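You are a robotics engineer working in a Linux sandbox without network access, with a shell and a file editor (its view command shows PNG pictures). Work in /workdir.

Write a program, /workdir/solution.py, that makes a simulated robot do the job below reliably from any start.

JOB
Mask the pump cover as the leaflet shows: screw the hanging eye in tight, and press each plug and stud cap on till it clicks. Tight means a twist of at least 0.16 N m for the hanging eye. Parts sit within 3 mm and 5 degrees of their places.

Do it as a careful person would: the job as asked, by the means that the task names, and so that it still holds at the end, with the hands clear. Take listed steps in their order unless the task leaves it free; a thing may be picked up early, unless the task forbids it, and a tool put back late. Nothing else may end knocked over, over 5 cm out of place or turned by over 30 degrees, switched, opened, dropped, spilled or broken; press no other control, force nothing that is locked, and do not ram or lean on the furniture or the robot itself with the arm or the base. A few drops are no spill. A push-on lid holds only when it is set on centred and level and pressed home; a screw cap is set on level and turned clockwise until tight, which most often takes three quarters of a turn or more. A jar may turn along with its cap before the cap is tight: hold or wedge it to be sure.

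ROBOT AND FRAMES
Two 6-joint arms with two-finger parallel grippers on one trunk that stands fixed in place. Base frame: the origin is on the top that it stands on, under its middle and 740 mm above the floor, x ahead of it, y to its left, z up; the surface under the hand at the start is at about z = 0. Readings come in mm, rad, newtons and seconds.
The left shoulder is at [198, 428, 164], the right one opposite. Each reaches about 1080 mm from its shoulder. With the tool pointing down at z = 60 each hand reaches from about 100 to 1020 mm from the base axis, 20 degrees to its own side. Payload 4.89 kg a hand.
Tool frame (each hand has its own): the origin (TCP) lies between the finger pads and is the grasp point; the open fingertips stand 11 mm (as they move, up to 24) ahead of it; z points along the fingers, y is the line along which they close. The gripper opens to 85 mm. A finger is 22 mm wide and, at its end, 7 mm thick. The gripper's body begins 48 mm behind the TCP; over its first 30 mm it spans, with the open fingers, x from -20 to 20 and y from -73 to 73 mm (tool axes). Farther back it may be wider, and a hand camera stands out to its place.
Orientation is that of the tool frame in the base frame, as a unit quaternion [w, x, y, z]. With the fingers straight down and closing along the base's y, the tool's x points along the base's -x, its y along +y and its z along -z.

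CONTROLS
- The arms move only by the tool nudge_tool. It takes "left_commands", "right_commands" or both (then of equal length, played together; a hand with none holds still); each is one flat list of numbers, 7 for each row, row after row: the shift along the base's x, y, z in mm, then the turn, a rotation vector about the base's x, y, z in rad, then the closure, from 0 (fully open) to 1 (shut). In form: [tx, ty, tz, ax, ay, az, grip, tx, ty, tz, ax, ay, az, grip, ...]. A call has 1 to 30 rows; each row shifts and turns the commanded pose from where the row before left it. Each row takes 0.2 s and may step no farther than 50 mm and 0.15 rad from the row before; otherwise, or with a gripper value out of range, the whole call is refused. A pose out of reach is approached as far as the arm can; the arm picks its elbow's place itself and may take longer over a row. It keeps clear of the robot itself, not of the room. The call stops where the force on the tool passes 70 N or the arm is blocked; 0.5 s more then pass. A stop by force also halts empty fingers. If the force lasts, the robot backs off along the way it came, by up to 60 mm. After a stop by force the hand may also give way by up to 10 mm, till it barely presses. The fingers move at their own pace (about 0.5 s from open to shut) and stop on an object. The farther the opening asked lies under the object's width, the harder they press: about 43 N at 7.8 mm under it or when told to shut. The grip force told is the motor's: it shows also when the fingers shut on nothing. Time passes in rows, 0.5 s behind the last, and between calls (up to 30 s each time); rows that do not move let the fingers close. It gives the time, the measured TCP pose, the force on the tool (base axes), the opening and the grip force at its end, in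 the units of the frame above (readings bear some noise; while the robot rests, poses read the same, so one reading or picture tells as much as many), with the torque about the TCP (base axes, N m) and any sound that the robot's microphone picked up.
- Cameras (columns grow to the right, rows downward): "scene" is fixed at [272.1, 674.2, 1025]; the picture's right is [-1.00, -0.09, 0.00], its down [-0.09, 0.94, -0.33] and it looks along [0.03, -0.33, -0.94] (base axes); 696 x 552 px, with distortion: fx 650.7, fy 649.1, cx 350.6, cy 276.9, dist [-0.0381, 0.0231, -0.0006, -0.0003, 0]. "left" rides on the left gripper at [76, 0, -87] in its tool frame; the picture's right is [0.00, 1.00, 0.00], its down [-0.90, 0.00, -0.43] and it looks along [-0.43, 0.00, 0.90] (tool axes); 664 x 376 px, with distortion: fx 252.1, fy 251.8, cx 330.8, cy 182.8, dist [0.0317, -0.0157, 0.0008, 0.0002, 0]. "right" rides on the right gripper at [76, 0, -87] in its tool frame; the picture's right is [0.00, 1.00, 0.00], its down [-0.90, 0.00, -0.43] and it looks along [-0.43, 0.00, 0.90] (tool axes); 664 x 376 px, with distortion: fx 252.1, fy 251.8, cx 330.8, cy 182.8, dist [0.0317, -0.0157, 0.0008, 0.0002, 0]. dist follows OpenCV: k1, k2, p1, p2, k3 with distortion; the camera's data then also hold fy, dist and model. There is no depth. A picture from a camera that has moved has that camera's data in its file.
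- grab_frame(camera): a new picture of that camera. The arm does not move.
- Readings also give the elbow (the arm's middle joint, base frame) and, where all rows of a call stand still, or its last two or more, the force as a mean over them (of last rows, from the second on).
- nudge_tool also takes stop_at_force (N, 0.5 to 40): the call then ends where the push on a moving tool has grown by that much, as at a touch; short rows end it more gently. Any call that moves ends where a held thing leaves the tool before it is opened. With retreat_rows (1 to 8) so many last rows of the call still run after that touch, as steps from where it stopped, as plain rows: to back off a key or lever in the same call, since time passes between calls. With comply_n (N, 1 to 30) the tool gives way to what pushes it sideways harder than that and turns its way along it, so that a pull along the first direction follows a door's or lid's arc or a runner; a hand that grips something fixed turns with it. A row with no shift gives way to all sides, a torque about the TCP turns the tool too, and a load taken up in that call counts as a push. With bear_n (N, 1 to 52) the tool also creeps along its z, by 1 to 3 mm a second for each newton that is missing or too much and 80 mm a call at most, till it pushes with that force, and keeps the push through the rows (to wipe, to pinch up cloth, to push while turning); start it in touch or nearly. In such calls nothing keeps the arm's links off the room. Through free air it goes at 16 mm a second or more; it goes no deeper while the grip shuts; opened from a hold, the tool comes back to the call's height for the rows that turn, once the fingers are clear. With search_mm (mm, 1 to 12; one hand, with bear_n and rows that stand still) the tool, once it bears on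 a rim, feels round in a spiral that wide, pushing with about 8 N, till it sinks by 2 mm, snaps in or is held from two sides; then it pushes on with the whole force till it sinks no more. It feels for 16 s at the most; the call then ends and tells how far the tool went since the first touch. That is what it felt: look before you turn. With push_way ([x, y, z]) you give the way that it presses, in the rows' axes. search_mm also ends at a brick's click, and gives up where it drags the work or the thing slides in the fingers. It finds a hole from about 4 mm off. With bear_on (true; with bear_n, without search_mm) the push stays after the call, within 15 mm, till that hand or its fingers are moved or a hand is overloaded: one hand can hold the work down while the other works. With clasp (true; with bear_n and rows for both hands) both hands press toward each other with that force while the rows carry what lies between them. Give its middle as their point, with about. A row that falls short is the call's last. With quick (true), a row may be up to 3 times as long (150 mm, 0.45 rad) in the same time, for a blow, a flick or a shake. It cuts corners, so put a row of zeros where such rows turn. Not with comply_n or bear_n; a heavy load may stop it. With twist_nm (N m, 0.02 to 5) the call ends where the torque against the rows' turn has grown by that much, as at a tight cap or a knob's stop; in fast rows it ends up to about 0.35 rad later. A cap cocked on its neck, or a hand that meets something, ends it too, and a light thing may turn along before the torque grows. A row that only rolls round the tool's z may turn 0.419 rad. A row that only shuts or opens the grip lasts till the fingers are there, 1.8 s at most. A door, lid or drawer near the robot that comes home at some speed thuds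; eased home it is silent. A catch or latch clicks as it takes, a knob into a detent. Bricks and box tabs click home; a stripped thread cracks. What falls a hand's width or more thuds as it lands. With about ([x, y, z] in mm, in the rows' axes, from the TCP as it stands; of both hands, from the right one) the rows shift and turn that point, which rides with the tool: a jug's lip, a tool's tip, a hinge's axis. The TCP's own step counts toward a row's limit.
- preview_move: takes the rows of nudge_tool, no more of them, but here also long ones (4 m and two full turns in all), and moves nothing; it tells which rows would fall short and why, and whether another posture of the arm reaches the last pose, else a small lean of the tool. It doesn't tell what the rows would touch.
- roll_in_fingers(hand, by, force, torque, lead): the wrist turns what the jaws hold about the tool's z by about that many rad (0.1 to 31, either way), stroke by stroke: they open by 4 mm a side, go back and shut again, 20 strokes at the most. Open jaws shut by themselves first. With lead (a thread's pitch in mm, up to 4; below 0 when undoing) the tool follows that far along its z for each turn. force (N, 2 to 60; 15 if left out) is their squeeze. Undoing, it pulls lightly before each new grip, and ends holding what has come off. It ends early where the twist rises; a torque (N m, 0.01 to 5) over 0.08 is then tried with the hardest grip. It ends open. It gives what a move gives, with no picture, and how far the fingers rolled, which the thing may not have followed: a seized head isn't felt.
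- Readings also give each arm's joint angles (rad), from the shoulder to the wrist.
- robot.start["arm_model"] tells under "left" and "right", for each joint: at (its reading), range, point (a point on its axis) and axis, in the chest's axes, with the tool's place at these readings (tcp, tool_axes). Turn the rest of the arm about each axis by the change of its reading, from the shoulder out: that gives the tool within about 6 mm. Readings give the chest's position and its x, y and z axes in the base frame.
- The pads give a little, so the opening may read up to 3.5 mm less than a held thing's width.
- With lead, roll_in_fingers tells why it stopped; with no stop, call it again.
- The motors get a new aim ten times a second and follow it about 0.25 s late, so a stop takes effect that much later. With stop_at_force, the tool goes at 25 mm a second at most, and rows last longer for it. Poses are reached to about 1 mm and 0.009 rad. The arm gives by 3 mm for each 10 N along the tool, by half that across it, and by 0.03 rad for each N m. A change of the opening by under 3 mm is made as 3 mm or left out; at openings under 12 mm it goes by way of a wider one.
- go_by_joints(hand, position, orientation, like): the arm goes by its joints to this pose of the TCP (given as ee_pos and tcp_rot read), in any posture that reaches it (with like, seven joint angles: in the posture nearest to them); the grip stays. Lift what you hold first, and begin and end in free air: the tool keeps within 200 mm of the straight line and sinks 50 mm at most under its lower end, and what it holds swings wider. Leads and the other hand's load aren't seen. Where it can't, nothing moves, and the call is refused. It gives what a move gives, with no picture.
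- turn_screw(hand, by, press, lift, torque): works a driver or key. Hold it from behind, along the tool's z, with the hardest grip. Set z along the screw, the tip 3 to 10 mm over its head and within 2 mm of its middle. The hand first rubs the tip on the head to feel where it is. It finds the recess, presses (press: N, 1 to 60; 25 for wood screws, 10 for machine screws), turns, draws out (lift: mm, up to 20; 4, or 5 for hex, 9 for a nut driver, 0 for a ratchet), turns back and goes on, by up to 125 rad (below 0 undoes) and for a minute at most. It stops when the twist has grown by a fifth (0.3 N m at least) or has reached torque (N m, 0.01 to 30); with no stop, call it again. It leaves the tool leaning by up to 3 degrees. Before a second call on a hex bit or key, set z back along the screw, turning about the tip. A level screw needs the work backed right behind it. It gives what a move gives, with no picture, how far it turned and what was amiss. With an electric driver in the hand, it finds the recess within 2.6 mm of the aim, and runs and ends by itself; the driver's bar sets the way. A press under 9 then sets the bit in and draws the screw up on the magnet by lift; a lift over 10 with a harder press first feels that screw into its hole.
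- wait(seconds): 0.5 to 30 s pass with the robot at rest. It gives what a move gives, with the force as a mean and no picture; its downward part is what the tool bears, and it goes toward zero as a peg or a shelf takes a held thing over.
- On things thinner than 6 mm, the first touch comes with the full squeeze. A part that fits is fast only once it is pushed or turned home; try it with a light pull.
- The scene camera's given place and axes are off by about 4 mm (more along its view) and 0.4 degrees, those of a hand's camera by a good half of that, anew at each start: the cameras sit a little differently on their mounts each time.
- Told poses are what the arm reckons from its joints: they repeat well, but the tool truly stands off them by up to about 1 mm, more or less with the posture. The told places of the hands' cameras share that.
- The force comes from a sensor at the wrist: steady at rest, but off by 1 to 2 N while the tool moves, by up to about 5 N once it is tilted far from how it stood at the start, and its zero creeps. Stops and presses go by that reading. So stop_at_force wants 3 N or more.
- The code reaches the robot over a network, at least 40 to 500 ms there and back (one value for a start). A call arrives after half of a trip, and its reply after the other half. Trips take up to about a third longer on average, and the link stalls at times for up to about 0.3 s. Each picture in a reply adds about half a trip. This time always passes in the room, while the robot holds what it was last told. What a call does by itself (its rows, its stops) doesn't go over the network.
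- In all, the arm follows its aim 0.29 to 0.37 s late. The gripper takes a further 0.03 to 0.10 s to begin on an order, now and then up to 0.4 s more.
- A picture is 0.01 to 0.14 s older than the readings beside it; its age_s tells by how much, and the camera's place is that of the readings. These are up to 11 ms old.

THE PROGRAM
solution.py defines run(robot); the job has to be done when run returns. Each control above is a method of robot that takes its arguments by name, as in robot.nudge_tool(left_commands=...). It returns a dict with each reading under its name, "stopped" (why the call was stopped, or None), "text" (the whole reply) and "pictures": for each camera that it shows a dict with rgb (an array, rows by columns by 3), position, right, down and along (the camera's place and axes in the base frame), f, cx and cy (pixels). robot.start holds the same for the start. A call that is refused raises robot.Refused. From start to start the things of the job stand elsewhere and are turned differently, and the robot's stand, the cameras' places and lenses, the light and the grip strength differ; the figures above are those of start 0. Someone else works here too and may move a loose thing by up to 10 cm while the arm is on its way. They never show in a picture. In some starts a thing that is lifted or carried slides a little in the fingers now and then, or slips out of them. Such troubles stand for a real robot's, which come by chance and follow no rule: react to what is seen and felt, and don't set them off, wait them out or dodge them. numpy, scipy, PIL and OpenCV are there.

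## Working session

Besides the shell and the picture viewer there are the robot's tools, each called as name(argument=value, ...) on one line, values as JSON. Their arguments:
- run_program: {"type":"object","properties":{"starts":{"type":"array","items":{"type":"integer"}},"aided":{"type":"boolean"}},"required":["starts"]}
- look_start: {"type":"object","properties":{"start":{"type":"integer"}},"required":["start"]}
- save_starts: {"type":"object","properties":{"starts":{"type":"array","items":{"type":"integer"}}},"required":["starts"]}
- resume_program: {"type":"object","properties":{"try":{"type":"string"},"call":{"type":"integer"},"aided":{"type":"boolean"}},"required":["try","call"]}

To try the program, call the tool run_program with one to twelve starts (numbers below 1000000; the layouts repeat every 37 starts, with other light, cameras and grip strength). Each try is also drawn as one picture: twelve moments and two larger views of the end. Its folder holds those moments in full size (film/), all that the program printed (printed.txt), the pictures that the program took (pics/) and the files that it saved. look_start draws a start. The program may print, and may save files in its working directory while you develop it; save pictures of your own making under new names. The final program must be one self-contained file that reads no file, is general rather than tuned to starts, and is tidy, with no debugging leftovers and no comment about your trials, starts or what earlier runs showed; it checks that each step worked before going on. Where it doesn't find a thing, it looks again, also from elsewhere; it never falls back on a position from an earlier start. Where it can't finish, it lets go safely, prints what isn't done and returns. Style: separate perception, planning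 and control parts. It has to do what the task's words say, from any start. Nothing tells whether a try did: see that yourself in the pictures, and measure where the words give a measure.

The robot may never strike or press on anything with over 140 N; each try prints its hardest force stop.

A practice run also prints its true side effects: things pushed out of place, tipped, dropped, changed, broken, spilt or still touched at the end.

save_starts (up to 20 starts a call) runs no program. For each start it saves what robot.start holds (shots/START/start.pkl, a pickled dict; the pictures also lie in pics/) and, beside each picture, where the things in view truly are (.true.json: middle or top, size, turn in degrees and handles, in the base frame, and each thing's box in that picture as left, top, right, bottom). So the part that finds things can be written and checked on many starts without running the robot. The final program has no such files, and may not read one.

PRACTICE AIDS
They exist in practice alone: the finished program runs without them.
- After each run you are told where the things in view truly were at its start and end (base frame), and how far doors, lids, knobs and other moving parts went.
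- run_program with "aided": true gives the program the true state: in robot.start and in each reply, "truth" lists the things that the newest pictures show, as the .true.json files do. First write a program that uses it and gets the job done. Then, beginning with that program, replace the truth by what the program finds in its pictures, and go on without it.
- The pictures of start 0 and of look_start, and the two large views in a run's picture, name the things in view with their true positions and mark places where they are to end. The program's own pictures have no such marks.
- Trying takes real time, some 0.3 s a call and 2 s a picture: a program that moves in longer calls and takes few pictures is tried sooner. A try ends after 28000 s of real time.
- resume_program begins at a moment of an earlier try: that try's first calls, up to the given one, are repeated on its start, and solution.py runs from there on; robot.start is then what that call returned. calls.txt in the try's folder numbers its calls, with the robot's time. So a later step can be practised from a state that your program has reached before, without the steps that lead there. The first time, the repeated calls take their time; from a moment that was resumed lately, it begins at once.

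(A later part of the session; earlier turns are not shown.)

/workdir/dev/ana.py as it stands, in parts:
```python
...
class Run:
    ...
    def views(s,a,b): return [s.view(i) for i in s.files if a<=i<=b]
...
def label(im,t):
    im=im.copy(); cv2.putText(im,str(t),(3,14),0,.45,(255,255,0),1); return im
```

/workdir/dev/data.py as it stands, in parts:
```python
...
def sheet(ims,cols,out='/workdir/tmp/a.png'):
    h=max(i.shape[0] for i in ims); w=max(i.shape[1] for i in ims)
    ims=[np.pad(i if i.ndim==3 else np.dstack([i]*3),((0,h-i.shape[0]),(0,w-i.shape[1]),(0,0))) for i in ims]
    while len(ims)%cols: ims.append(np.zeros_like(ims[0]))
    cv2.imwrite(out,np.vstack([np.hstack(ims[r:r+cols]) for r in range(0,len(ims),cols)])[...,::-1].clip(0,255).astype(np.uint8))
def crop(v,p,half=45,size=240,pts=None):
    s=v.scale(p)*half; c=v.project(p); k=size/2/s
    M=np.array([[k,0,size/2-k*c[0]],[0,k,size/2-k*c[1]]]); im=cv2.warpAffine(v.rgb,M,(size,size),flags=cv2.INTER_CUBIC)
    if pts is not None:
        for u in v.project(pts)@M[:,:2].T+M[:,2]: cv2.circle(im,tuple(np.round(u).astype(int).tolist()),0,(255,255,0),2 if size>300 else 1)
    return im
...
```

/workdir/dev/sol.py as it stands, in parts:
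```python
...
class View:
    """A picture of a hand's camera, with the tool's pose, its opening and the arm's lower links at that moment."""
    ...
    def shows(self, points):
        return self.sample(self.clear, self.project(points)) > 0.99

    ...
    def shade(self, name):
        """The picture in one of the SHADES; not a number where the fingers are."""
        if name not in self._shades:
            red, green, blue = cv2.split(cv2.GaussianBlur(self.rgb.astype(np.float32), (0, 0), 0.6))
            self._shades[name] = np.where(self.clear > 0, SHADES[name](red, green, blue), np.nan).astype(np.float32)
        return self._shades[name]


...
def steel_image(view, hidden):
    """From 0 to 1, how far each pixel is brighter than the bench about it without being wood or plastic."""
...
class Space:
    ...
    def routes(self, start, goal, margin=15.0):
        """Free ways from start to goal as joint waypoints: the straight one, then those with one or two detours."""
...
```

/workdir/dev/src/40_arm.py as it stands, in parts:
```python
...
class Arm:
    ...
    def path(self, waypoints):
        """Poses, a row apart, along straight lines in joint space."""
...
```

run_program(starts=[3,6,7,8,9,10,11,12,13,14,15,16], aided=true)

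```text
start 3: the program ran to its end; ended at 1288 s after 690 calls; force stops 0; side effects: none; picture: runs/026_start3/film.png
truly, at the start (base frame, mm): pump cover middle [277.0, 255.0, 25.0], turned 43.0 degrees; large plug middle [590.0, 423.0, 17.0], turned -156.0 degrees; small plug middle [512.0, 332.0, 7.0], turned -116.0 degrees; small plug middle [498.0, 471.0, 7.0], turned -2.0 degrees; stud cap middle [322.0, 147.0, 7.0], turned 118.0 degrees; stud cap middle [213.0, 354.0, 7.0], turned -2.0 degrees; stud cap middle [67.0, 243.0, 19.0], turned -110.0 degrees; hanging eye middle [297.0, 577.0, 8.0], turned 151.0 degrees; leaflet middle [523.0, 88.0, 133.0], turned -151.0 degrees; plug block middle [360.0, 519.0, 11.0], turned -116.0 degrees
truly, at the end (base frame, mm): pump cover middle [276.0, 256.0, 25.0], turned 43.0 degrees; large plug middle [284.0, 247.0, 53.0], turned 172.0 degrees; small plug middle [226.0, 210.0, 42.0], turned -85.0 degrees; small plug middle [326.0, 303.0, 42.0], turned 58.0 degrees; stud cap middle [248.0, 160.0, 30.0], turned -138.0 degrees; stud cap middle [304.0, 352.0, 30.0], turned -31.0 degrees; stud cap middle [178.0, 235.0, 30.0], turned -63.0 degrees; stud cap middle [374.0, 278.0, 30.0], turned 102.0 degrees; hanging eye middle [240.0, 294.0, 45.0], turned -128.0 degrees; peg board middle [45.0, 190.0, 11.0], turned -164.0 degrees; leaflet middle [523.0, 88.0, 133.0], turned -151.0 degrees; plug block middle [360.0, 519.0, 11.0], turned -116.0 degrees
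wall 1258 cpu 164 calls 691 failures ['travel no free way for the arm', 'travel no free way for the arm', 'travel no free way for the arm', 'travel no free way for the arm']

start 6: the program ran to its end; ended at 809 s after 431 calls; force stops 0; side effects: none; picture: runs/026_start6/film.png
truly, at the start (base frame, mm): pump cover middle [266.0, -274.0, 25.0], turned -45.0 degrees; large plug middle [216.0, -396.0, 17.0], turned -173.0 degrees; small plug middle [223.0, -85.0, 7.0], turned 161.0 degrees; small plug middle [130.0, 11.0, 7.0], turned 118.0 degrees; stud cap middle [453.0, -311.0, 7.0], turned 108.0 degrees; stud cap middle [468.0, -362.0, 19.0], turned -17.0 degrees; stud cap middle [426.0, -256.0, 7.0], turned -31.0 degrees; stud cap middle [364.0, -525.0, 7.0], turned 50.0 degrees; hanging eye middle [312.0, -131.0, 8.0], turned 122.0 degrees; peg board middle [482.0, -441.0, 11.0], turned -38.0 degrees; leaflet middle [464.0, -30.0, 133.0], turned -42.0 degrees
truly, at the end (base frame, mm): pump cover middle [265.0, -274.0, 25.0], turned -45.0 degrees; large plug middle [257.0, -282.0, 53.0], turned -153.0 degrees; small plug middle [313.0, -322.0, 42.0], turned -97.0 degrees; small plug middle [217.0, -226.0, 42.0], turned 69.0 degrees; stud cap middle [290.0, -371.0, 30.0], turned -55.0 degrees; stud cap middle [240.0, -177.0, 30.0], turned 77.0 degrees; stud cap middle [362.0, -299.0, 30.0], turned 16.0 degrees; stud cap middle [168.0, -249.0, 30.0], turned 94.0 degrees; hanging eye middle [302.0, -237.0, 45.0], turned -107.0 degrees; plug block middle [120.0, -134.0, 11.0], turned -45.0 degrees; leaflet middle [464.0, -30.0, 133.0], turned -42.0 degrees; peg board middle [482.0, -441.0, 11.0], turned -38.0 degrees
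wall 821 cpu 69 calls 432 failures []

start 7: the program ran to its end; ended at 863 s after 468 calls; force stops 0; side effects: none; picture: runs/026_start7/film.png
truly, at the start (base frame, mm): pump cover middle [247.0, 247.0, 25.0], turned -135.0 degrees; large plug middle [325.0, 161.0, 17.0], turned 75.0 degrees; small plug middle [333.0, 427.0, 7.0], turned 21.0 degrees; stud cap middle [108.0, -25.0, 7.0], turned -144.0 degrees; stud cap middle [201.0, 366.0, 7.0], turned -2.0 degrees; stud cap middle [165.0, 9.0, 7.0], turned -165.0 degrees; stud cap middle [280.0, 108.0, 7.0], turned 118.0 degrees; hanging eye middle [576.0, 361.0, 8.0], turned -133.0 degrees; leaflet middle [432.0, -6.0, 133.0], turned -120.0 degrees; peg board middle [88.0, 103.0, 11.0], turned -135.0 degrees; plug block middle [449.0, 378.0, 11.0], turned -135.0 degrees
truly, at the end (base frame, mm): pump cover middle [248.0, 247.0, 25.0], turned -136.0 degrees; large plug middle [240.0, 256.0, 53.0], turned 76.0 degrees; small plug middle [296.0, 295.0, 42.0], turned 39.0 degrees; small plug middle [199.0, 199.0, 42.0], turned -169.0 degrees; stud cap middle [151.0, 223.0, 30.0], turned -47.0 degrees; stud cap middle [345.0, 271.0, 30.0], turned 73.0 degrees; stud cap middle [222.0, 150.0, 30.0], turned -26.0 degrees; stud cap middle [274.0, 344.0, 30.0], turned 46.0 degrees; hanging eye middle [284.0, 210.0, 45.0], turned 134.0 degrees; peg board middle [88.0, 103.0, 11.0], turned -135.0 degrees; leaflet middle [432.0, -6.0, 133.0], turned -120.0 degrees; plug block middle [449.0, 378.0, 11.0], turned -135.0 degrees
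wall 857 cpu 79 calls 469 failures []

start 8: the program ran to its end; ended at 931 s after 532 calls; force stops 0; side effects: none; picture: runs/026_start8/film.png
truly, at the start (base frame, mm): pump cover middle [283.0, -212.0, 25.0], turned -45.0 degrees; large plug middle [13.0, -133.0, 17.0], turned 139.0 degrees; small plug middle [85.0, -227.0, 7.0], turned -16.0 degrees; small plug middle [175.0, -349.0, 7.0], turned -81.0 degrees; stud cap middle [227.0, -296.0, 7.0], turned -44.0 degrees; stud cap middle [558.0, -356.0, 7.0], turned 9.0 degrees; stud cap middle [484.0, -395.0, 19.0], turned 147.0 degrees; stud cap middle [381.0, -491.0, 7.0], turned 162.0 degrees; hanging eye middle [346.0, -100.0, 8.0], turned 33.0 degrees; leaflet middle [488.0, -10.0, 133.0], turned -37.0 degrees; plug block middle [120.0, -64.0, 11.0], turned -45.0 degrees
truly, at the end (base frame, mm): pump cover middle [283.0, -211.0, 25.0], turned -45.0 degrees; large plug middle [274.0, -220.0, 53.0], turned 65.0 degrees; small plug middle [331.0, -260.0, 42.0], turned -115.0 degrees; small plug middle [235.0, -163.0, 42.0], turned 144.0 degrees; stud cap middle [258.0, -115.0, 30.0], turned 166.0 degrees; stud cap middle [307.0, -308.0, 30.0], turned -72.0 degrees; stud cap middle [380.0, -236.0, 30.0], turned -60.0 degrees; stud cap middle [186.0, -187.0, 30.0], turned 165.0 degrees; hanging eye middle [320.0, -175.0, 45.0], turned -96.0 degrees; peg board middle [432.0, -397.0, 11.0], turned -56.0 degrees; leaflet middle [488.0, -10.0, 133.0], turned -37.0 degrees; plug block middle [120.0, -64.0, 11.0], turned -45.0 degrees
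wall 946 cpu 96 calls 533 failures ['travel no free way for the arm', 'travel no free way for the arm']

start 9: the program ran to its end; ended at 979 s after 570 calls; force stops 0; side effects: none; picture: runs/026_start9/film.png
truly, at the start (base frame, mm): pump cover middle [239.0, 316.0, 25.0], turned -116.0 degrees; large plug middle [483.0, 555.0, 17.0], turned -127.0 degrees; small plug middle [479.0, 350.0, 7.0], turned 16.0 degrees; small plug middle [305.0, 533.0, 7.0], turned -55.0 degrees; stud cap middle [280.0, 139.0, 7.0], turned -172.0 degrees; stud cap middle [72.0, 228.0, 14.0], turned 103.0 degrees; stud cap middle [144.0, 109.0, 7.0], turned -57.0 degrees; hanging eye middle [576.0, 427.0, 8.0], turned -17.0 degrees; leaflet middle [382.0, 37.0, 133.0], turned -131.0 degrees
truly, at the end (base frame, mm): pump cover middle [239.0, 316.0, 25.0], turned -116.0 degrees; large plug middle [229.0, 322.0, 53.0], turned -1.0 degrees; small plug middle [210.0, 255.0, 42.0], turned -104.0 degrees; small plug middle [269.0, 378.0, 42.0], turned 32.0 degrees; stud cap middle [323.0, 372.0, 30.0], turned 44.0 degrees; stud cap middle [248.0, 217.0, 30.0], turned -171.0 degrees; stud cap middle [156.0, 261.0, 30.0], turned -75.0 degrees; stud cap middle [231.0, 416.0, 30.0], turned -9.0 degrees; hanging eye middle [286.0, 294.0, 45.0], turned -34.0 degrees; plug block middle [431.0, 445.0, 11.0], turned -135.0 degrees; peg board middle [86.0, 152.0, 11.0], turned -142.0 degrees; leaflet middle [382.0, 37.0, 133.0], turned -131.0 degrees
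wall 976 cpu 94 calls 571 failures []

start 10: the program ran to its end; ended at 1109 s after 653 calls; force stops 0; side effects: none; picture: runs/026_start10/film.png
truly, at the start (base frame, mm): pump cover middle [283.0, -212.0, 25.0], turned -45.0 degrees; large plug middle [148.0, 93.0, 17.0], turned 83.0 degrees; small plug middle [404.0, -161.0, 7.0], turned 17.0 degrees; stud cap middle [258.0, -348.0, 7.0], turned 128.0 degrees; stud cap middle [205.0, -287.0, 7.0], turned 171.0 degrees; stud cap middle [334.0, -407.0, 7.0], turned -31.0 degrees; stud cap middle [548.0, -367.0, 7.0], turned 165.0 degrees; hanging eye middle [111.0, -213.0, 8.0], turned 13.0 degrees; leaflet middle [456.0, 17.0, 133.0], turned -56.0 degrees; plug block middle [120.0, -64.0, 11.0], turned -45.0 degrees; peg board middle [428.0, -371.0, 11.0], turned -45.0 degrees
truly, at the end (base frame, mm): pump cover middle [283.0, -213.0, 25.0], turned -45.0 degrees; large plug middle [274.0, -221.0, 53.0], turned -117.0 degrees; small plug middle [331.0, -261.0, 42.0], turned -83.0 degrees; small plug middle [235.0, -164.0, 42.0], turned 70.0 degrees; stud cap middle [258.0, -116.0, 30.0], turned 152.0 degrees; stud cap middle [308.0, -309.0, 30.0], turned -28.0 degrees; stud cap middle [186.0, -188.0, 30.0], turned 115.0 degrees; stud cap middle [380.0, -237.0, 30.0], turned -69.0 degrees; hanging eye middle [320.0, -176.0, 45.0], turned -107.0 degrees; leaflet middle [456.0, 17.0, 133.0], turned -56.0 degrees; plug block middle [120.0, -64.0, 11.0], turned -45.0 degrees; peg board middle [428.0, -371.0, 11.0], turned -45.0 degrees
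wall 1070 cpu 121 calls 654 failures ['travel the part slipped out of the fingers', 'travel the part slipped out of the fingers']

start 11: the program ran to its end; ended at 1224 s after 681 calls; force stops 0; side effects: none; picture: runs/026_start11/film.png
truly, at the start (base frame, mm): pump cover middle [274.0, 344.0, 25.0], turned 140.0 degrees; large plug middle [570.0, 490.0, 17.0], turned -167.0 degrees; small plug middle [430.0, 205.0, 7.0], turned 103.0 degrees; small plug middle [244.0, 198.0, 7.0], turned 30.0 degrees; stud cap middle [151.0, 30.0, 7.0], turned -161.0 degrees; stud cap middle [163.0, 101.0, 7.0], turned -77.0 degrees; stud cap middle [10.0, 175.0, 13.0], turned 144.0 degrees; stud cap middle [97.0, 205.0, 13.0], turned 65.0 degrees; hanging eye middle [507.0, 341.0, 8.0], turned 109.0 degrees; leaflet middle [526.0, 65.0, 133.0], turned -129.0 degrees; plug block middle [431.0, 445.0, 11.0], turned -135.0 degrees
truly, at the end (base frame, mm): pump cover middle [275.0, 343.0, 25.0], turned 140.0 degrees; large plug middle [282.0, 352.0, 53.0], turned 154.0 degrees; small plug middle [223.0, 386.0, 42.0], turned -44.0 degrees; small plug middle [327.0, 299.0, 42.0], turned -151.0 degrees; stud cap middle [308.0, 248.0, 30.0], turned -97.0 degrees; stud cap middle [242.0, 437.0, 30.0], turned -41.0 degrees; stud cap middle [373.0, 326.0, 30.0], turned 42.0 degrees; stud cap middle [176.0, 359.0, 30.0], turned -70.0 degrees; hanging eye middle [241.0, 303.0, 45.0], turned -154.0 degrees; plug block middle [431.0, 445.0, 11.0], turned -135.0 degrees; peg board middle [70.0, 142.0, 11.0], turned -120.0 degrees; leaflet middle [526.0, 65.0, 133.0], turned -129.0 degrees
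wall 1168 cpu 108 calls 682 failures ['travel no free way for the arm', 'travel no free way for the arm']

start 12: the program ran to its end; ended at 1000 s after 569 calls; force stops 0; side effects: none; picture: runs/026_start12/film.png
truly, at the start (base frame, mm): pump cover middle [283.0, 212.0, 25.0], turned -135.0 degrees; large plug middle [590.0, 333.0, 17.0], turned 2.0 degrees; small plug middle [242.0, 348.0, 7.0], turned 19.0 degrees; small plug middle [467.0, 196.0, 7.0], turned -172.0 degrees; stud cap middle [232.0, 57.0, 7.0], turned 117.0 degrees; stud cap middle [390.0, 177.0, 7.0], turned 179.0 degrees; stud cap middle [164.0, -60.0, 7.0], turned -66.0 degrees; hanging eye middle [408.0, 411.0, 36.0], turned -47.0 degrees; leaflet middle [534.0, 19.0, 133.0], turned -122.0 degrees; plug block middle [416.0, 371.0, 11.0], turned -135.0 degrees; peg board middle [124.0, 67.0, 11.0], turned -135.0 degrees
truly, at the end (base frame, mm): pump cover middle [283.0, 212.0, 25.0], turned -135.0 degrees; large plug middle [590.0, 333.0, 17.0], turned 2.0 degrees; small plug middle [242.0, 348.0, 7.0], turned 19.0 degrees; small plug middle [467.0, 196.0, 7.0], turned -172.0 degrees; stud cap middle [232.0, 57.0, 7.0], turned 117.0 degrees; stud cap middle [125.0, 218.0, 7.0], turned 3.0 degrees; stud cap middle [390.0, 177.0, 7.0], turned 179.0 degrees; stud cap middle [164.0, -60.0, 7.0], turned -66.0 degrees; hanging eye middle [408.0, 411.0, 36.0], turned -47.0 degrees; plug block middle [416.0, 371.0, 11.0], turned -135.0 degrees; leaflet middle [534.0, 19.0, 133.0], turned -122.0 degrees
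Giving up: no way to take the hanging eye.
Not done: 1 x hanging eye.
Not done: 1 x large plug.
Not done: 2 x small plug.
Not done: 4 x stud cap.
wall 1037 cpu 273 calls 570 failures ['inspect the hanging eye is not where it was seen', 'fit_next no hanging eye is to be seen', 'inspect the hanging eye is not where it was seen', 'inspect the hanging eye is not where it was seen', 'fit_next no hanging eye is to be seen', 'fit_next no hanging eye is to be seen', 'inspect the hanging eye is not where it was seen', 'fit_next no hanging eye is to be seen', 'fit_next no hanging eye is to be seen', 'inspect the hanging eye is not where it was seen', 'inspect the hanging eye is not where it was seen', 'fit_next no hanging eye is to be seen', 'inspect the hanging eye is not where it was seen', 'transfer no way to take the hanging eye']

start 13: the program ran to its end; ended at 998 s after 505 calls; force stops 0; side effects: mask cap3 is still touched; picture: runs/026_start13/film.png
truly, at the start (base frame, mm): pump cover middle [247.0, 247.0, 25.0], turned -135.0 degrees; large plug middle [338.0, 535.0, 17.0], turned 55.0 degrees; small plug middle [333.0, 121.0, 7.0], turned 25.0 degrees; small plug middle [438.0, 300.0, 7.0], turned -76.0 degrees; stud cap middle [76.0, 21.0, 7.0], turned -130.0 degrees; stud cap middle [173.0, 26.0, 7.0], turned 129.0 degrees; stud cap middle [127.0, -24.0, 7.0], turned 54.0 degrees; stud cap middle [146.0, 285.0, 7.0], turned 9.0 degrees; hanging eye middle [383.0, 224.0, 8.0], turned 118.0 degrees; leaflet middle [483.0, 39.0, 133.0], turned -143.0 degrees; plug block middle [396.0, 410.0, 11.0], turned -135.0 degrees
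truly, at the end (base frame, mm): pump cover middle [247.0, 247.0, 25.0], turned -135.0 degrees; large plug middle [239.0, 256.0, 53.0], turned -51.0 degrees; small plug middle [199.0, 199.0, 42.0], turned -176.0 degrees; small plug middle [296.0, 295.0, 42.0], turned 33.0 degrees; stud cap middle [76.0, 21.0, 7.0], turned -130.0 degrees; stud cap middle [273.0, 344.0, 30.0], turned 65.0 degrees; stud cap middle [344.0, 271.0, 30.0], turned -27.0 degrees; stud cap middle [86.0, 313.0, 20.0], turned 20.0 degrees; hanging eye middle [284.0, 210.0, 45.0], turned -63.0 degrees; peg board middle [64.0, 121.0, 11.0], turned -129.0 degrees; plug block middle [396.0, 410.0, 11.0], turned -135.0 degrees
Giving up: a move fell short: out of reach.
The hand could not withdraw: a move fell short: out of reach.
Not done: 2 x stud cap.
wall 968 cpu 111 calls 506 failures ['pick the fingers missed the stud cap', 'travel no free way for the arm', 'travel no free way for the arm', 'transfer no way to take the stud cap', 'pick a move fell short: out of reach', 'withdraw a move fell short: out of reach', 'withdraw a move fell short: out of reach', 'withdraw a move fell short: out of reach', 'withdraw a move fell short: out of reach', 'withdraw a move fell short: out of reach', 'withdraw a move fell short: out of reach', 'withdraw a move fell short: out of reach', 'withdraw a move fell short: out of reach', 'withdraw a move fell short: out of reach', 'withdraw a move fell short: out of reach', 'withdraw a move fell short: out of reach', 'withdraw a move fell short: out of reach', 'withdraw a move fell short: out of reach', 'withdraw a move fell short: out of reach', 'withdraw a move fell short: out of reach', 'withdraw a move fell short: out of reach', 'withdraw a move fell short: out of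 reach', 'withdraw a move fell short: out of reach', 'withdraw a move fell short: out of reach', 'withdraw a move fell short: out of reach', 'withdraw a move fell short: out of reach', 'withdraw a move fell short: out of reach', 'withdraw a move fell short: out of reach']

start 14: the program ran to its end; ended at 1359 s after 855 calls; force stops 0; side effects: none; picture: runs/026_start14/film.png
truly, at the start (base frame, mm): pump cover middle [222.0, -316.0, 25.0], turned 128.0 degrees; large plug middle [315.0, -134.0, 17.0], turned 114.0 degrees; small plug middle [381.0, -234.0, 7.0], turned 1.0 degrees; stud cap middle [320.0, -448.0, 7.0], turned 153.0 degrees; stud cap middle [397.0, -492.0, 19.0], turned 80.0 degrees; stud cap middle [504.0, -371.0, 7.0], turned 85.0 degrees; stud cap middle [518.0, -418.0, 7.0], turned 133.0 degrees; hanging eye middle [205.0, -49.0, 8.0], turned -81.0 degrees; leaflet middle [577.0, -149.0, 133.0], turned -37.0 degrees; peg board middle [424.0, -478.0, 11.0], turned -48.0 degrees
truly, at the end (base frame, mm): pump cover middle [222.0, -316.0, 25.0], turned 128.0 degrees; large plug middle [231.0, -308.0, 53.0], turned 123.0 degrees; small plug middle [264.0, -369.0, 42.0], turned 14.0 degrees; small plug middle [180.0, -262.0, 42.0], turned 87.0 degrees; stud cap middle [129.0, -280.0, 30.0], turned 173.0 degrees; stud cap middle [235.0, -415.0, 30.0], turned -32.0 degrees; stud cap middle [315.0, -352.0, 30.0], turned -83.0 degrees; stud cap middle [209.0, -217.0, 30.0], turned 88.0 degrees; hanging eye middle [181.0, -348.0, 45.0], turned -40.0 degrees; plug block middle [120.0, -134.0, 11.0], turned -45.0 degrees; peg board middle [424.0, -478.0, 11.0], turned -48.0 degrees; leaflet middle [577.0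, -149.0, 133.0], turned -37.0 degrees
wall 1224 cpu 80 calls 856 failures ['travel no free way for the arm', 'travel no free way for the arm']

start 15: the program ran to its end; ended at 1225 s after 590 calls; force stops 0; side effects: none; picture: runs/026_start15/film.png
truly, at the start (base frame, mm): pump cover middle [283.0, 283.0, 25.0], turned -135.0 degrees; large plug middle [249.0, 523.0, 17.0], turned -80.0 degrees; small plug middle [445.0, 530.0, 7.0], turned -88.0 degrees; small plug middle [523.0, 550.0, 7.0], turned 13.0 degrees; stud cap middle [242.0, 382.0, 7.0], turned -121.0 degrees; stud cap middle [337.0, 171.0, 7.0], turned -73.0 degrees; stud cap middle [161.0, 328.0, 7.0], turned 177.0 degrees; hanging eye middle [552.0, 386.0, 8.0], turned -43.0 degrees; leaflet middle [494.0, 60.0, 133.0], turned -144.0 degrees; peg board middle [84.0, 154.0, 11.0], turned -161.0 degrees
truly, at the end (base frame, mm): pump cover middle [283.0, 285.0, 25.0], turned -135.0 degrees; large plug middle [274.0, 293.0, 53.0], turned -126.0 degrees; small plug middle [234.0, 237.0, 42.0], turned -119.0 degrees; small plug middle [331.0, 332.0, 42.0], turned 56.0 degrees; stud cap middle [257.0, 188.0, 30.0], turned -147.0 degrees; stud cap middle [308.0, 381.0, 30.0], turned 139.0 degrees; stud cap middle [380.0, 309.0, 30.0], turned 35.0 degrees; stud cap middle [186.0, 260.0, 30.0], turned -64.0 degrees; hanging eye middle [319.0, 248.0, 45.0], turned -96.0 degrees; peg board middle [84.0, 154.0, 11.0], turned -161.0 degrees; leaflet middle [494.0, 60.0, 133.0], turned -144.0 degrees; plug block middle [463.0, 407.0, 11.0], turned -131.0 degrees
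wall 1187 cpu 120 calls 591 failures []

start 16: the program ran to its end; ended at 728 s after 437 calls; force stops 0; side effects: none; picture: runs/026_start16/film.png
truly, at the start (base frame, mm): pump cover middle [285.0, 254.0, 25.0], turned -139.0 degrees; large plug middle [510.0, 576.0, 17.0], turned 74.0 degrees; small plug middle [417.0, 604.0, 7.0], turned 172.0 degrees; small plug middle [497.0, 364.0, 7.0], turned -11.0 degrees; stud cap middle [452.0, 332.0, 7.0], turned -109.0 degrees; stud cap middle [122.0, 85.0, 19.0], turned 136.0 degrees; stud cap middle [62.0, 258.0, 7.0], turned -120.0 degrees; stud cap middle [76.0, 153.0, 19.0], turned -172.0 degrees; hanging eye middle [549.0, 451.0, 8.0], turned -30.0 degrees; plug block middle [431.0, 446.0, 11.0], turned -135.0 degrees; leaflet middle [535.0, 196.0, 133.0], turned -141.0 degrees; peg board middle [83.0, 121.0, 11.0], turned -139.0 degrees
truly, at the end (base frame, mm): pump cover middle [284.0, 255.0, 25.0], turned -140.0 degrees; large plug middle [276.0, 264.0, 53.0], turned -5.0 degrees; small plug middle [232.0, 211.0, 42.0], turned -148.0 degrees; small plug middle [336.0, 298.0, 42.0], turned 64.0 degrees; stud cap middle [251.0, 160.0, 30.0], turned -108.0 degrees; stud cap middle [185.0, 238.0, 30.0], turned -99.0 degrees; stud cap middle [382.0, 271.0, 30.0], turned 72.0 degrees; stud cap middle [317.0, 349.0, 30.0], turned 99.0 degrees; hanging eye middle [317.0, 215.0, 45.0], turned -56.0 degrees; leaflet middle [535.0, 196.0, 133.0], turned -141.0 degrees; plug block middle [431.0, 446.0, 11.0], turned -135.0 degrees; peg board middle [83.0, 121.0, 11.0], turned -139.0 degrees
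wall 765 cpu 66 calls 438 failures []
```

```bash
cd /workdir
du -sh runs/026_start12 runs/026_start13; ls runs/026_start12/pics | wc -l; grep -n "" runs/026_start13/trace.txt | sed -n '60,110p' | cut -c1-220
```

```text
61M	runs/026_start12
35M	runs/026_start13
356
60:[236] transfer left direct blue[389.5 177.1   7.4] tilt45 slant37 w19/31 m15.9 
61:[242] pick w17.9 
62:[242] seating [185.2 191.8  70.1] m5.4 lean-37 seat3 
63:[245] fit_cover d[-0.5 -0.4 -0. ] 0.09 s0.67 n237 
64:[247] lead_in True off[ 0.1 -0.5 -1.2] F[-3.5  0.8 -2.4] 
65:[255] fit_cover d[ 0.  -0.1  0. ] 0.03 s0.65 n525 
66:[255] standing_part <blue [199.2 200.7  43. ] az-104 el86 s0.66 l1.00> d[0.2 1.  0.1] 
67:[255] pressing left [199.  199.7  82.3] m1.0 lean0 
68:[265] press True 
69:[265] transfer left direct green[126.5 -24.1   7. ] tilt-45 slant45 w14/26 m15.7 (3s)
70:[274] review  
71:[274] inspect <green [126.5 -24.1   7. ] az55 el0 s0.87 l0.61> 
72:[274] transfer left direct green[126.5 -24.1   7. ] tilt-45 slant45 w14/26 m15.7 
73:[280] pick w10.9 
74:[280] seating [360.8 262.3  52.4] m5.4 lean45 seat5 
75:[283] fit_cover d[-0. -0. -0.] 0.03 s0.83 n221 
76:[286] feel_for_hole [360.8 261.9  42.9] stopped in row 1 (left hand): it sank and bears again, or is held from 
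77:[286] lead_in True off[-0.  -0.4 -9.5] F[ 1.4 -3.8  0.4] 
78:[294] fit_cover d[ 0.1 -0.6 -0. ] 0.06 s0.70 n301 
79:[294] standing_part <green [344.  271.4  30.9] az120 el89 s0.78 l1.00> d[-0.3 -0.6 -0.1] 
80:[294] pressing left [344.2 272.   69.2] m0.7 lean0 
81:[304] press True 
82:[304] transfer left direct green[172.8  26.1   7. ] tilt-32 slant58 w14/26 m15.1 
83:[313] review  
84:[313] inspect <green [172.4  26.    7. ] az128 el0 s0.90 l0.63> 
85:[313] transfer left direct green[172.4  26.    7. ] tilt-32 slant58 w14/26 m15.1 
86:[319] pick w10.9 
87:[319] seating [282.5 361.8  49.4] m5.4 lean58 seat4 
88:[322] fit_cover d[ 0.  -0.3  0. ] 0.05 s0.69 n217 
89:[325] feel_for_hole [282.  362.2  40. ] stopped in row 1 (left hand): it sank and bears again, or is held from 
90:[325] lead_in True off[-0.5  0.4 -9.4] F[ 3.2 -2.4  4.8] 
91:[333] fit_cover d[-0.  -0.9 -0. ] 0.13 s0.62 n342 
92:[333] standing_part <green [272.5 343.2  30.8] az79 el90 s0.78 l1.00> d[ 0.2 -1.2 -0.2] 
93:[333] pressing left [272.6 343.4  69.2] m0.7 lean0 
94:[342] press True 
95:[342] transfer right direct green[146.4 285.3   7. ] tilt32 slant58 w14/20 m8.0 
96:[361] fit_cover d[ 0.5  0.7 -0. ] 0.02 s0.75 n1155 
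97:[361] calibrate [247.7 247.4  -0. ] yaw-135.36 s0.75 n1155 mount[-1.5 -1.4 -1.1] 
98:[370] review  
99:[370] inspect <green [146.1 285.3   7. ] az9 el0 s0.88 l0.63> 
100:[370] transfer right direct green[146.1 285.3   7. ] tilt39 slant51 w14/20 m11.0 
101:[375] !! pick the fingers missed the stud cap
102:[378] transfer right relay green[146.1 285.3   7. ] tilt0 slant90 w14/20 m9.3 
103:[387] review  
104:[396] review  
105:[396] inspect <green [ 86.6 311.2   7. ] az59 el0 s0.83 l0.61> 
106:[396] transfer right relay green[ 86.6 311.2   7. ] tilt-32 slant122 w14/26 m9.1 
107:[396] laying [156.4 -19.2  27.6] m15.7 lean-32 (6s)
108:[401] !! travel no free way for the arm
109:[403] transfer right relay green[ 86.6 311.2   7. ] tilt39 slant129 w14/26 m7.0 
110:[412] review  
```

```bash
cd /workdir && cut -c1-330 runs/026_start12/trace.txt | head -50
```

```text
[36] fit_cover d[-3.1 -0.5 -0. ] 0.28 s0.86 n3306 
[36] calibrate [281.8 210.9  -0. ] yaw-135.16 s0.86 n3306 mount[-4.5 -2.3 -1.2] 
[36] review <steel [411.3 418.7  32. ] az66 el-69 s0.30 l0.28> <red [589.3 331.   16.6] az0 el90 s0.70 l0.55> <blue [241.2 346.6   7.4] az-91 el8 s0.84 l0.60> <blue [465.2 194.    7.4] az78 el8 s0.70 l0.59> <green [123.8 217.8   7. ] az3 el0 s0.81 l0.61> <green [230.6  56.4   7. ] az116 el0 s0.72 l0.61> <green [162.5 -60.4   7. 
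[36] transfer left relay steel[411.3 418.7  32. ] tilt-45 slant133 w36/48 m9.1 
[45] review  
[45] !! inspect the hanging eye is not where it was seen
[81] fit_cover d[0.7 0.5 0. ] 0.09 s0.81 n3217 
[81] calibrate [281.8 211.1   0. ] yaw-135.18 s0.81 n3217 mount[-4.6 -1.9 -1.3] 
[81] review <red [589.1 331.   17.1] az0 el90 s0.69 l0.55> <blue [464.7 194.1   7.4] az78 el8 s0.69 l0.59> <blue [241.2 346.8   7.4] az-91 el8 s0.80 l0.58> <green [389.  175.5   7. ] az179 el0 s0.64 l0.61> <green [123.5 217.9   7. ] az4 el0 s0.71 l0.60> <green [230.7  56.5   7. ] az117 el0 s0.58 l0.60> <green [162.2 -60.9   7. ]
[81] !! fit_next no hanging eye is to be seen
[118] fit_cover d[-0.1 -0.2 -0. ] 0.10 s0.85 n3318 
[118] calibrate [281.9 210.9  -0. ] yaw-135.18 s0.85 n3318 mount[-4.2 -2.3 -1.2] 
[118] review <steel [410.  411.2  43.2] az-86 el81 s0.44 l0.26> <red [588.9 331.   17.4] az0 el90 s0.72 l0.55> <blue [241.2 346.6   7.4] az-91 el8 s0.83 l0.60> <blue [465.1 194.    7.4] az76 el8 s0.70 l0.59> <green [123.9 217.9   7. ] az3 el0 s0.81 l0.62> <green [230.4  56.4   7. ] az116 el0 s0.71 l0.62> <green [162.2 -60.3   7.
[118] transfer left direct steel[410.  411.2  43.2] tilt0 slant8 w8/20 m17.6 
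[127] review  
[127] !! inspect the hanging eye is not where it was seen
[163] fit_cover d[ 0.3 -0.5 -0. ] 0.03 s0.86 n3308 
[163] calibrate [281.9 210.8  -0. ] yaw-135.15 s0.86 n3308 mount[-4.6 -2.4 -1.2] 
[163] review <steel [412.  415.1  33.7] az64 el-70 s0.30 l0.26> <red [589.1 331.1  17.2] az0 el90 s0.70 l0.55> <blue [241.2 346.6   7.4] az-91 el8 s0.84 l0.59> <blue [465.3 193.9   7.4] az77 el8 s0.68 l0.59> <green [123.8 217.8   7. ] az3 el0 s0.82 l0.62> <green [389.2 175.2   7. ] az180 el0 s0.75 l0.61> <green [230.7  56.4   7.
[163] transfer left relay steel[412.  415.1  33.7] tilt32 slant137 w36/48 m9.1 
[172] review  
[172] !! inspect the hanging eye is not where it was seen
[208] fit_cover d[0.7 0.7 0. ] 0.28 s0.82 n3226 
[208] calibrate [281.8 211.    0. ] yaw-135.16 s0.82 n3226 mount[-4.2 -1.9 -1.5] 
[208] review <red [589.3 331.6  18.1] az0 el90 s0.63 l0.53> <blue [465.  194.1   7.4] az79 el8 s0.73 l0.60> <blue [241.1 346.7   7.4] az-91 el8 s0.82 l0.59> <green [389.  175.3   7. ] az179 el0 s0.67 l0.61> <green [230.6  56.3   7. ] az116 el0 s0.60 l0.61> <green [123.3 217.7   7. ] az4 el0 s0.72 l0.61> <green [162.3 -60.5   7. 
[208] !! fit_next no hanging eye is to be seen
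[245] fit_cover d[ 0.3  0.2 -0. ] 0.06 s0.84 n3318 
[245] calibrate [281.9 210.9  -0. ] yaw-135.15 s0.84 n3318 mount[-4.7 -2.4 -0.9] 
[245] review <red [588.4 330.8  17.9] az0 el90 s0.65 l0.55> <blue [241.2 346.5   7.4] az-91 el8 s0.82 l0.59> <blue [465.  193.9   7.4] az77 el8 s0.67 l0.58> <green [123.8 217.9   7. ] az3 el0 s0.81 l0.61> <green [230.6  56.4   7. ] az116 el0 s0.67 l0.61> <green [389.1 175.3   7. ] az180 el0 s0.72 l0.61> <green [162.3 -60.3   7. 
[245] !! fit_next no hanging eye is to be seen
[280] fit_cover d[-0.4 -0.5 -0. ] 0.13 s0.85 n3309 
[280] calibrate [281.7 210.9  -0. ] yaw-135.15 s0.85 n3309 mount[-4.4 -2.3 -1.1] 
[280] review <steel [411.1 418.9  29.6] az70 el-68 s0.32 l0.26> <red [589.1 331.1  16.8] az0 el90 s0.71 l0.55> <blue [241.  346.7   7.4] az-91 el8 s0.82 l0.59> <blue [465.1 194.1   7.4] az76 el8 s0.68 l0.59> <green [123.6 217.9   7. ] az3 el0 s0.82 l0.62> <green [389.1 175.2   7. ] az180 el0 s0.73 l0.61> <green [230.5  56.4   7.
[280] transfer left relay steel[411.1 418.9  29.6] tilt39 slant138 w36/48 m8.8 
[289] review  
[289] !! inspect the hanging eye is not where it was seen
[325] fit_cover d[0.6 0.8 0. ] 0.39 s0.81 n3198 
[325] calibrate [281.9 211.2   0. ] yaw-135.16 s0.81 n3198 mount[-4.6 -1.8 -1.5] 
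[325] review <red [589.2 331.3  16.9] az0 el90 s0.69 l0.56> <blue [464.8 194.3   7.4] az78 el8 s0.69 l0.59> <blue [241.1 346.8   7.4] az-91 el8 s0.80 l0.58> <green [389.2 175.6   7. ] az179 el0 s0.64 l0.61> <green [123.3 217.9   7. ] az4 el0 s0.72 l0.60> <green [230.8  56.4   7. ] az118 el0 s0.59 l0.60> <green [162.3 -60.6   7. 
[325] !! fit_next no hanging eye is to be seen
[362] fit_cover d[-0.1 -0.8 -0. ] 0.15 s0.84 n3310 
[362] calibrate [281.8 210.8  -0. ] yaw-135.18 s0.84 n3310 mount[-4.4 -2.7 -1.1] 
[362] review <red [588.8 330.8  17.9] az0 el90 s0.71 l0.55> <blue [241.2 346.5   7.4] az-91 el8 s0.83 l0.60> <blue [465.  193.8   7.4] az77 el8 s0.66 l0.59> <green [123.8 217.8   7. ] az3 el0 s0.82 l0.62> <green [230.5  56.5   7. ] az116 el0 s0.70 l0.62> <green [162.2 -60.3   7. ] az-66 el0 s0.66 l0.61> <green [389.  175.1   7. 
[362] !! fit_next no hanging eye is to be seen
[397] fit_cover d[-0.  -0.2 -0. ] 0.11 s0.85 n3306 
[397] calibrate [281.8 211.   -0. ] yaw-135.14 s0.85 n3306 mount[-4.5 -2.1 -1.2] 
[397] review <steel [411.  418.3  30.9] az72 el-65 s0.36 l0.26> <red [589.6 331.2  16.4] az0 el90 s0.70 l0.55> <blue [241.1 346.8   7.4] az-91 el8 s0.83 l0.59> <blue [465.2 194.2   7.4] az76 el8 s0.70 l0.59> <green [123.7 217.8   7. ] az3 el0 s0.79 l0.62> <green [389.3 175.3   7. ] az180 el0 s0.72 l0.61> <green [230.6  56.3   7.
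[397] transfer left relay steel[411.  418.3  30.9] tilt-45 slant135 w36/48 m8.8 
[406] review  
[406] !! inspect the hanging eye is not where it was seen
```

```bash
cd /workdir && export OMP_NUM_THREADS=1; mkdir -p keep; cat > tmp/b1.py <<'EOF'
import sys; sys.path.insert(0,'/workdir/dev')
from ana import *
R=Run('026_12'); V=R.views(0,46); print([v.i for v in V])
t=[t for v in V for t in v.truth if t['name']=='hanging eye'][0]; print(t)
V=V+R.views(119,128)
p=np.array(t['centre'],float)
sheet([label(crop(v,p,50,300),v.i) for v in V if v.shows(p[None])[0]],5)
EOF
python3 tmp/b1.py; grep -n "" runs/026_start13/trace.txt | sed -n '110,122p' | cut -c1-220
```

```text
[6, 9, 12, 15, 18, 21, 24, 27, 30, 33, 36, 39, 42, 45]
{'name': 'hanging eye', 'centre': [408.0, 411.0, 36.0], 'size': [38.0, 20.0, 54.0], 'yaw': -47.0, 'tilt': 5, 'foot_top_z': [8.0, 64.0]}
110:[412] review  
111:[412] inspect <green [ 86.6 311.1   7. ] az59 el0 s0.78 l0.63> 
112:[412] transfer right relay green[ 86.6 311.1   7. ] tilt39 slant129 w14/26 m7.1 
113:[412] laying [194.5  57.9  27. ] m15.7 lean39 (6s)
114:[412] !! travel no free way for the arm
115:[415] transfer left relay green[80.9 17.6  7.5] tilt-39 slant147 w15/21 m6.8 (6s)
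116:[432] fit_cover d[-0.1  0.  -0. ] 0.13 s0.77 n1078 
117:[432] calibrate [247.6 247.4  -0. ] yaw-135.49 s0.77 n1078 mount[-1.2 -1.   0.5] 
118:[441] review  
119:[441] inspect <green [76.2 21.4  7. ] az140 el0 s0.87 l0.62> 
120:[441] !! transfer no way to take the stud cap
121:[444] transfer left relay green[ 86.6 311.1   7. ] tilt50 slant123 w30/42 m6.5 (6s)
122:[453] review  
```

View /workdir/tmp/a.png

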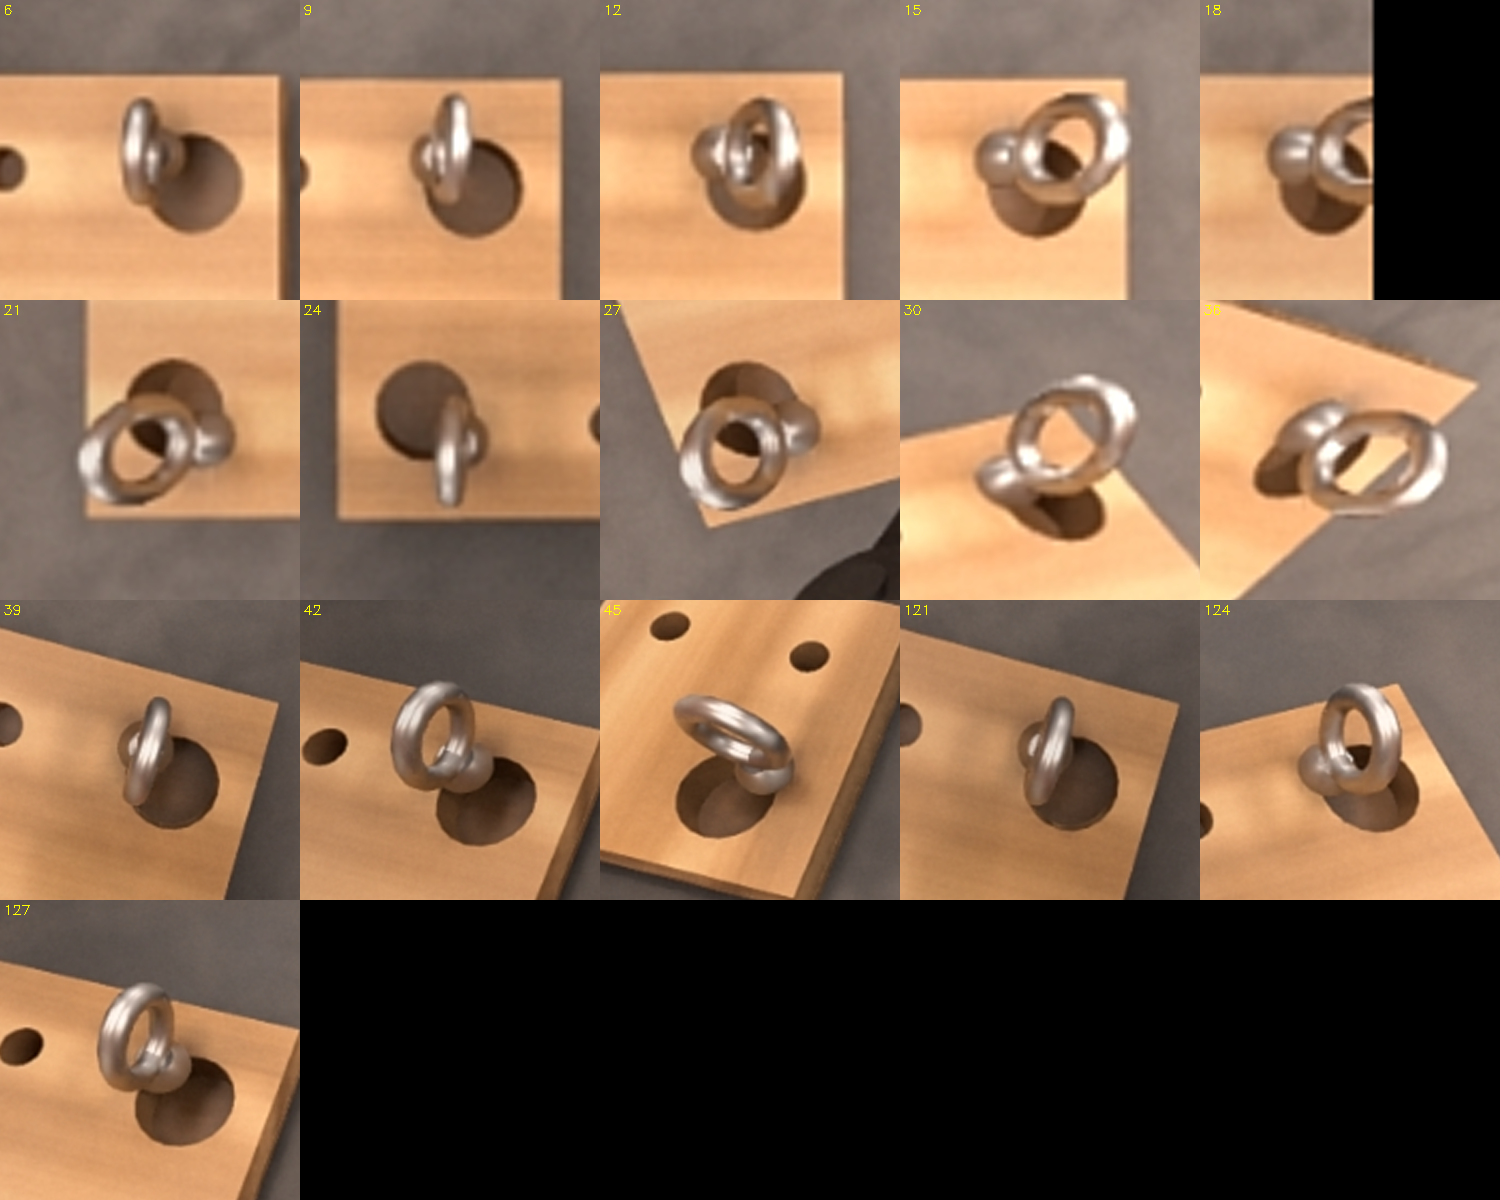

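```bash
cd /workdir && export OMP_NUM_THREADS=1; cat > tmp/b2.py <<'EOF'
import sys; sys.path.insert(0,'/workdir/dev')
from ana import *
R=Run('026_12'); V=[v for v in R.views(0,46) if v.i in (9,15,27,39,42,45)]
p=np.array([408,411,36.])
def cr(v,im):
    w=View.__new__(View); w.__dict__=dict(v.__dict__); w.rgb=np.dstack([np.nan_to_num(im*255,nan=60).clip(0,255).astype(np.uint8)]*3); return crop(w,p,50,220)
sheet([crop(v,p,50,220) for v in V]+[cr(v,steel_image(v,[])) for v in V]+[cr(v,v.shade('yellow')/0.6) for v in V]+[cr(v,np.log((v.rgb[...,0]+5.)/(v.rgb[...,2]+5.))/0.9) for v in V],6)
EOF
python3 tmp/b2.py
```

```text
(no output)
```

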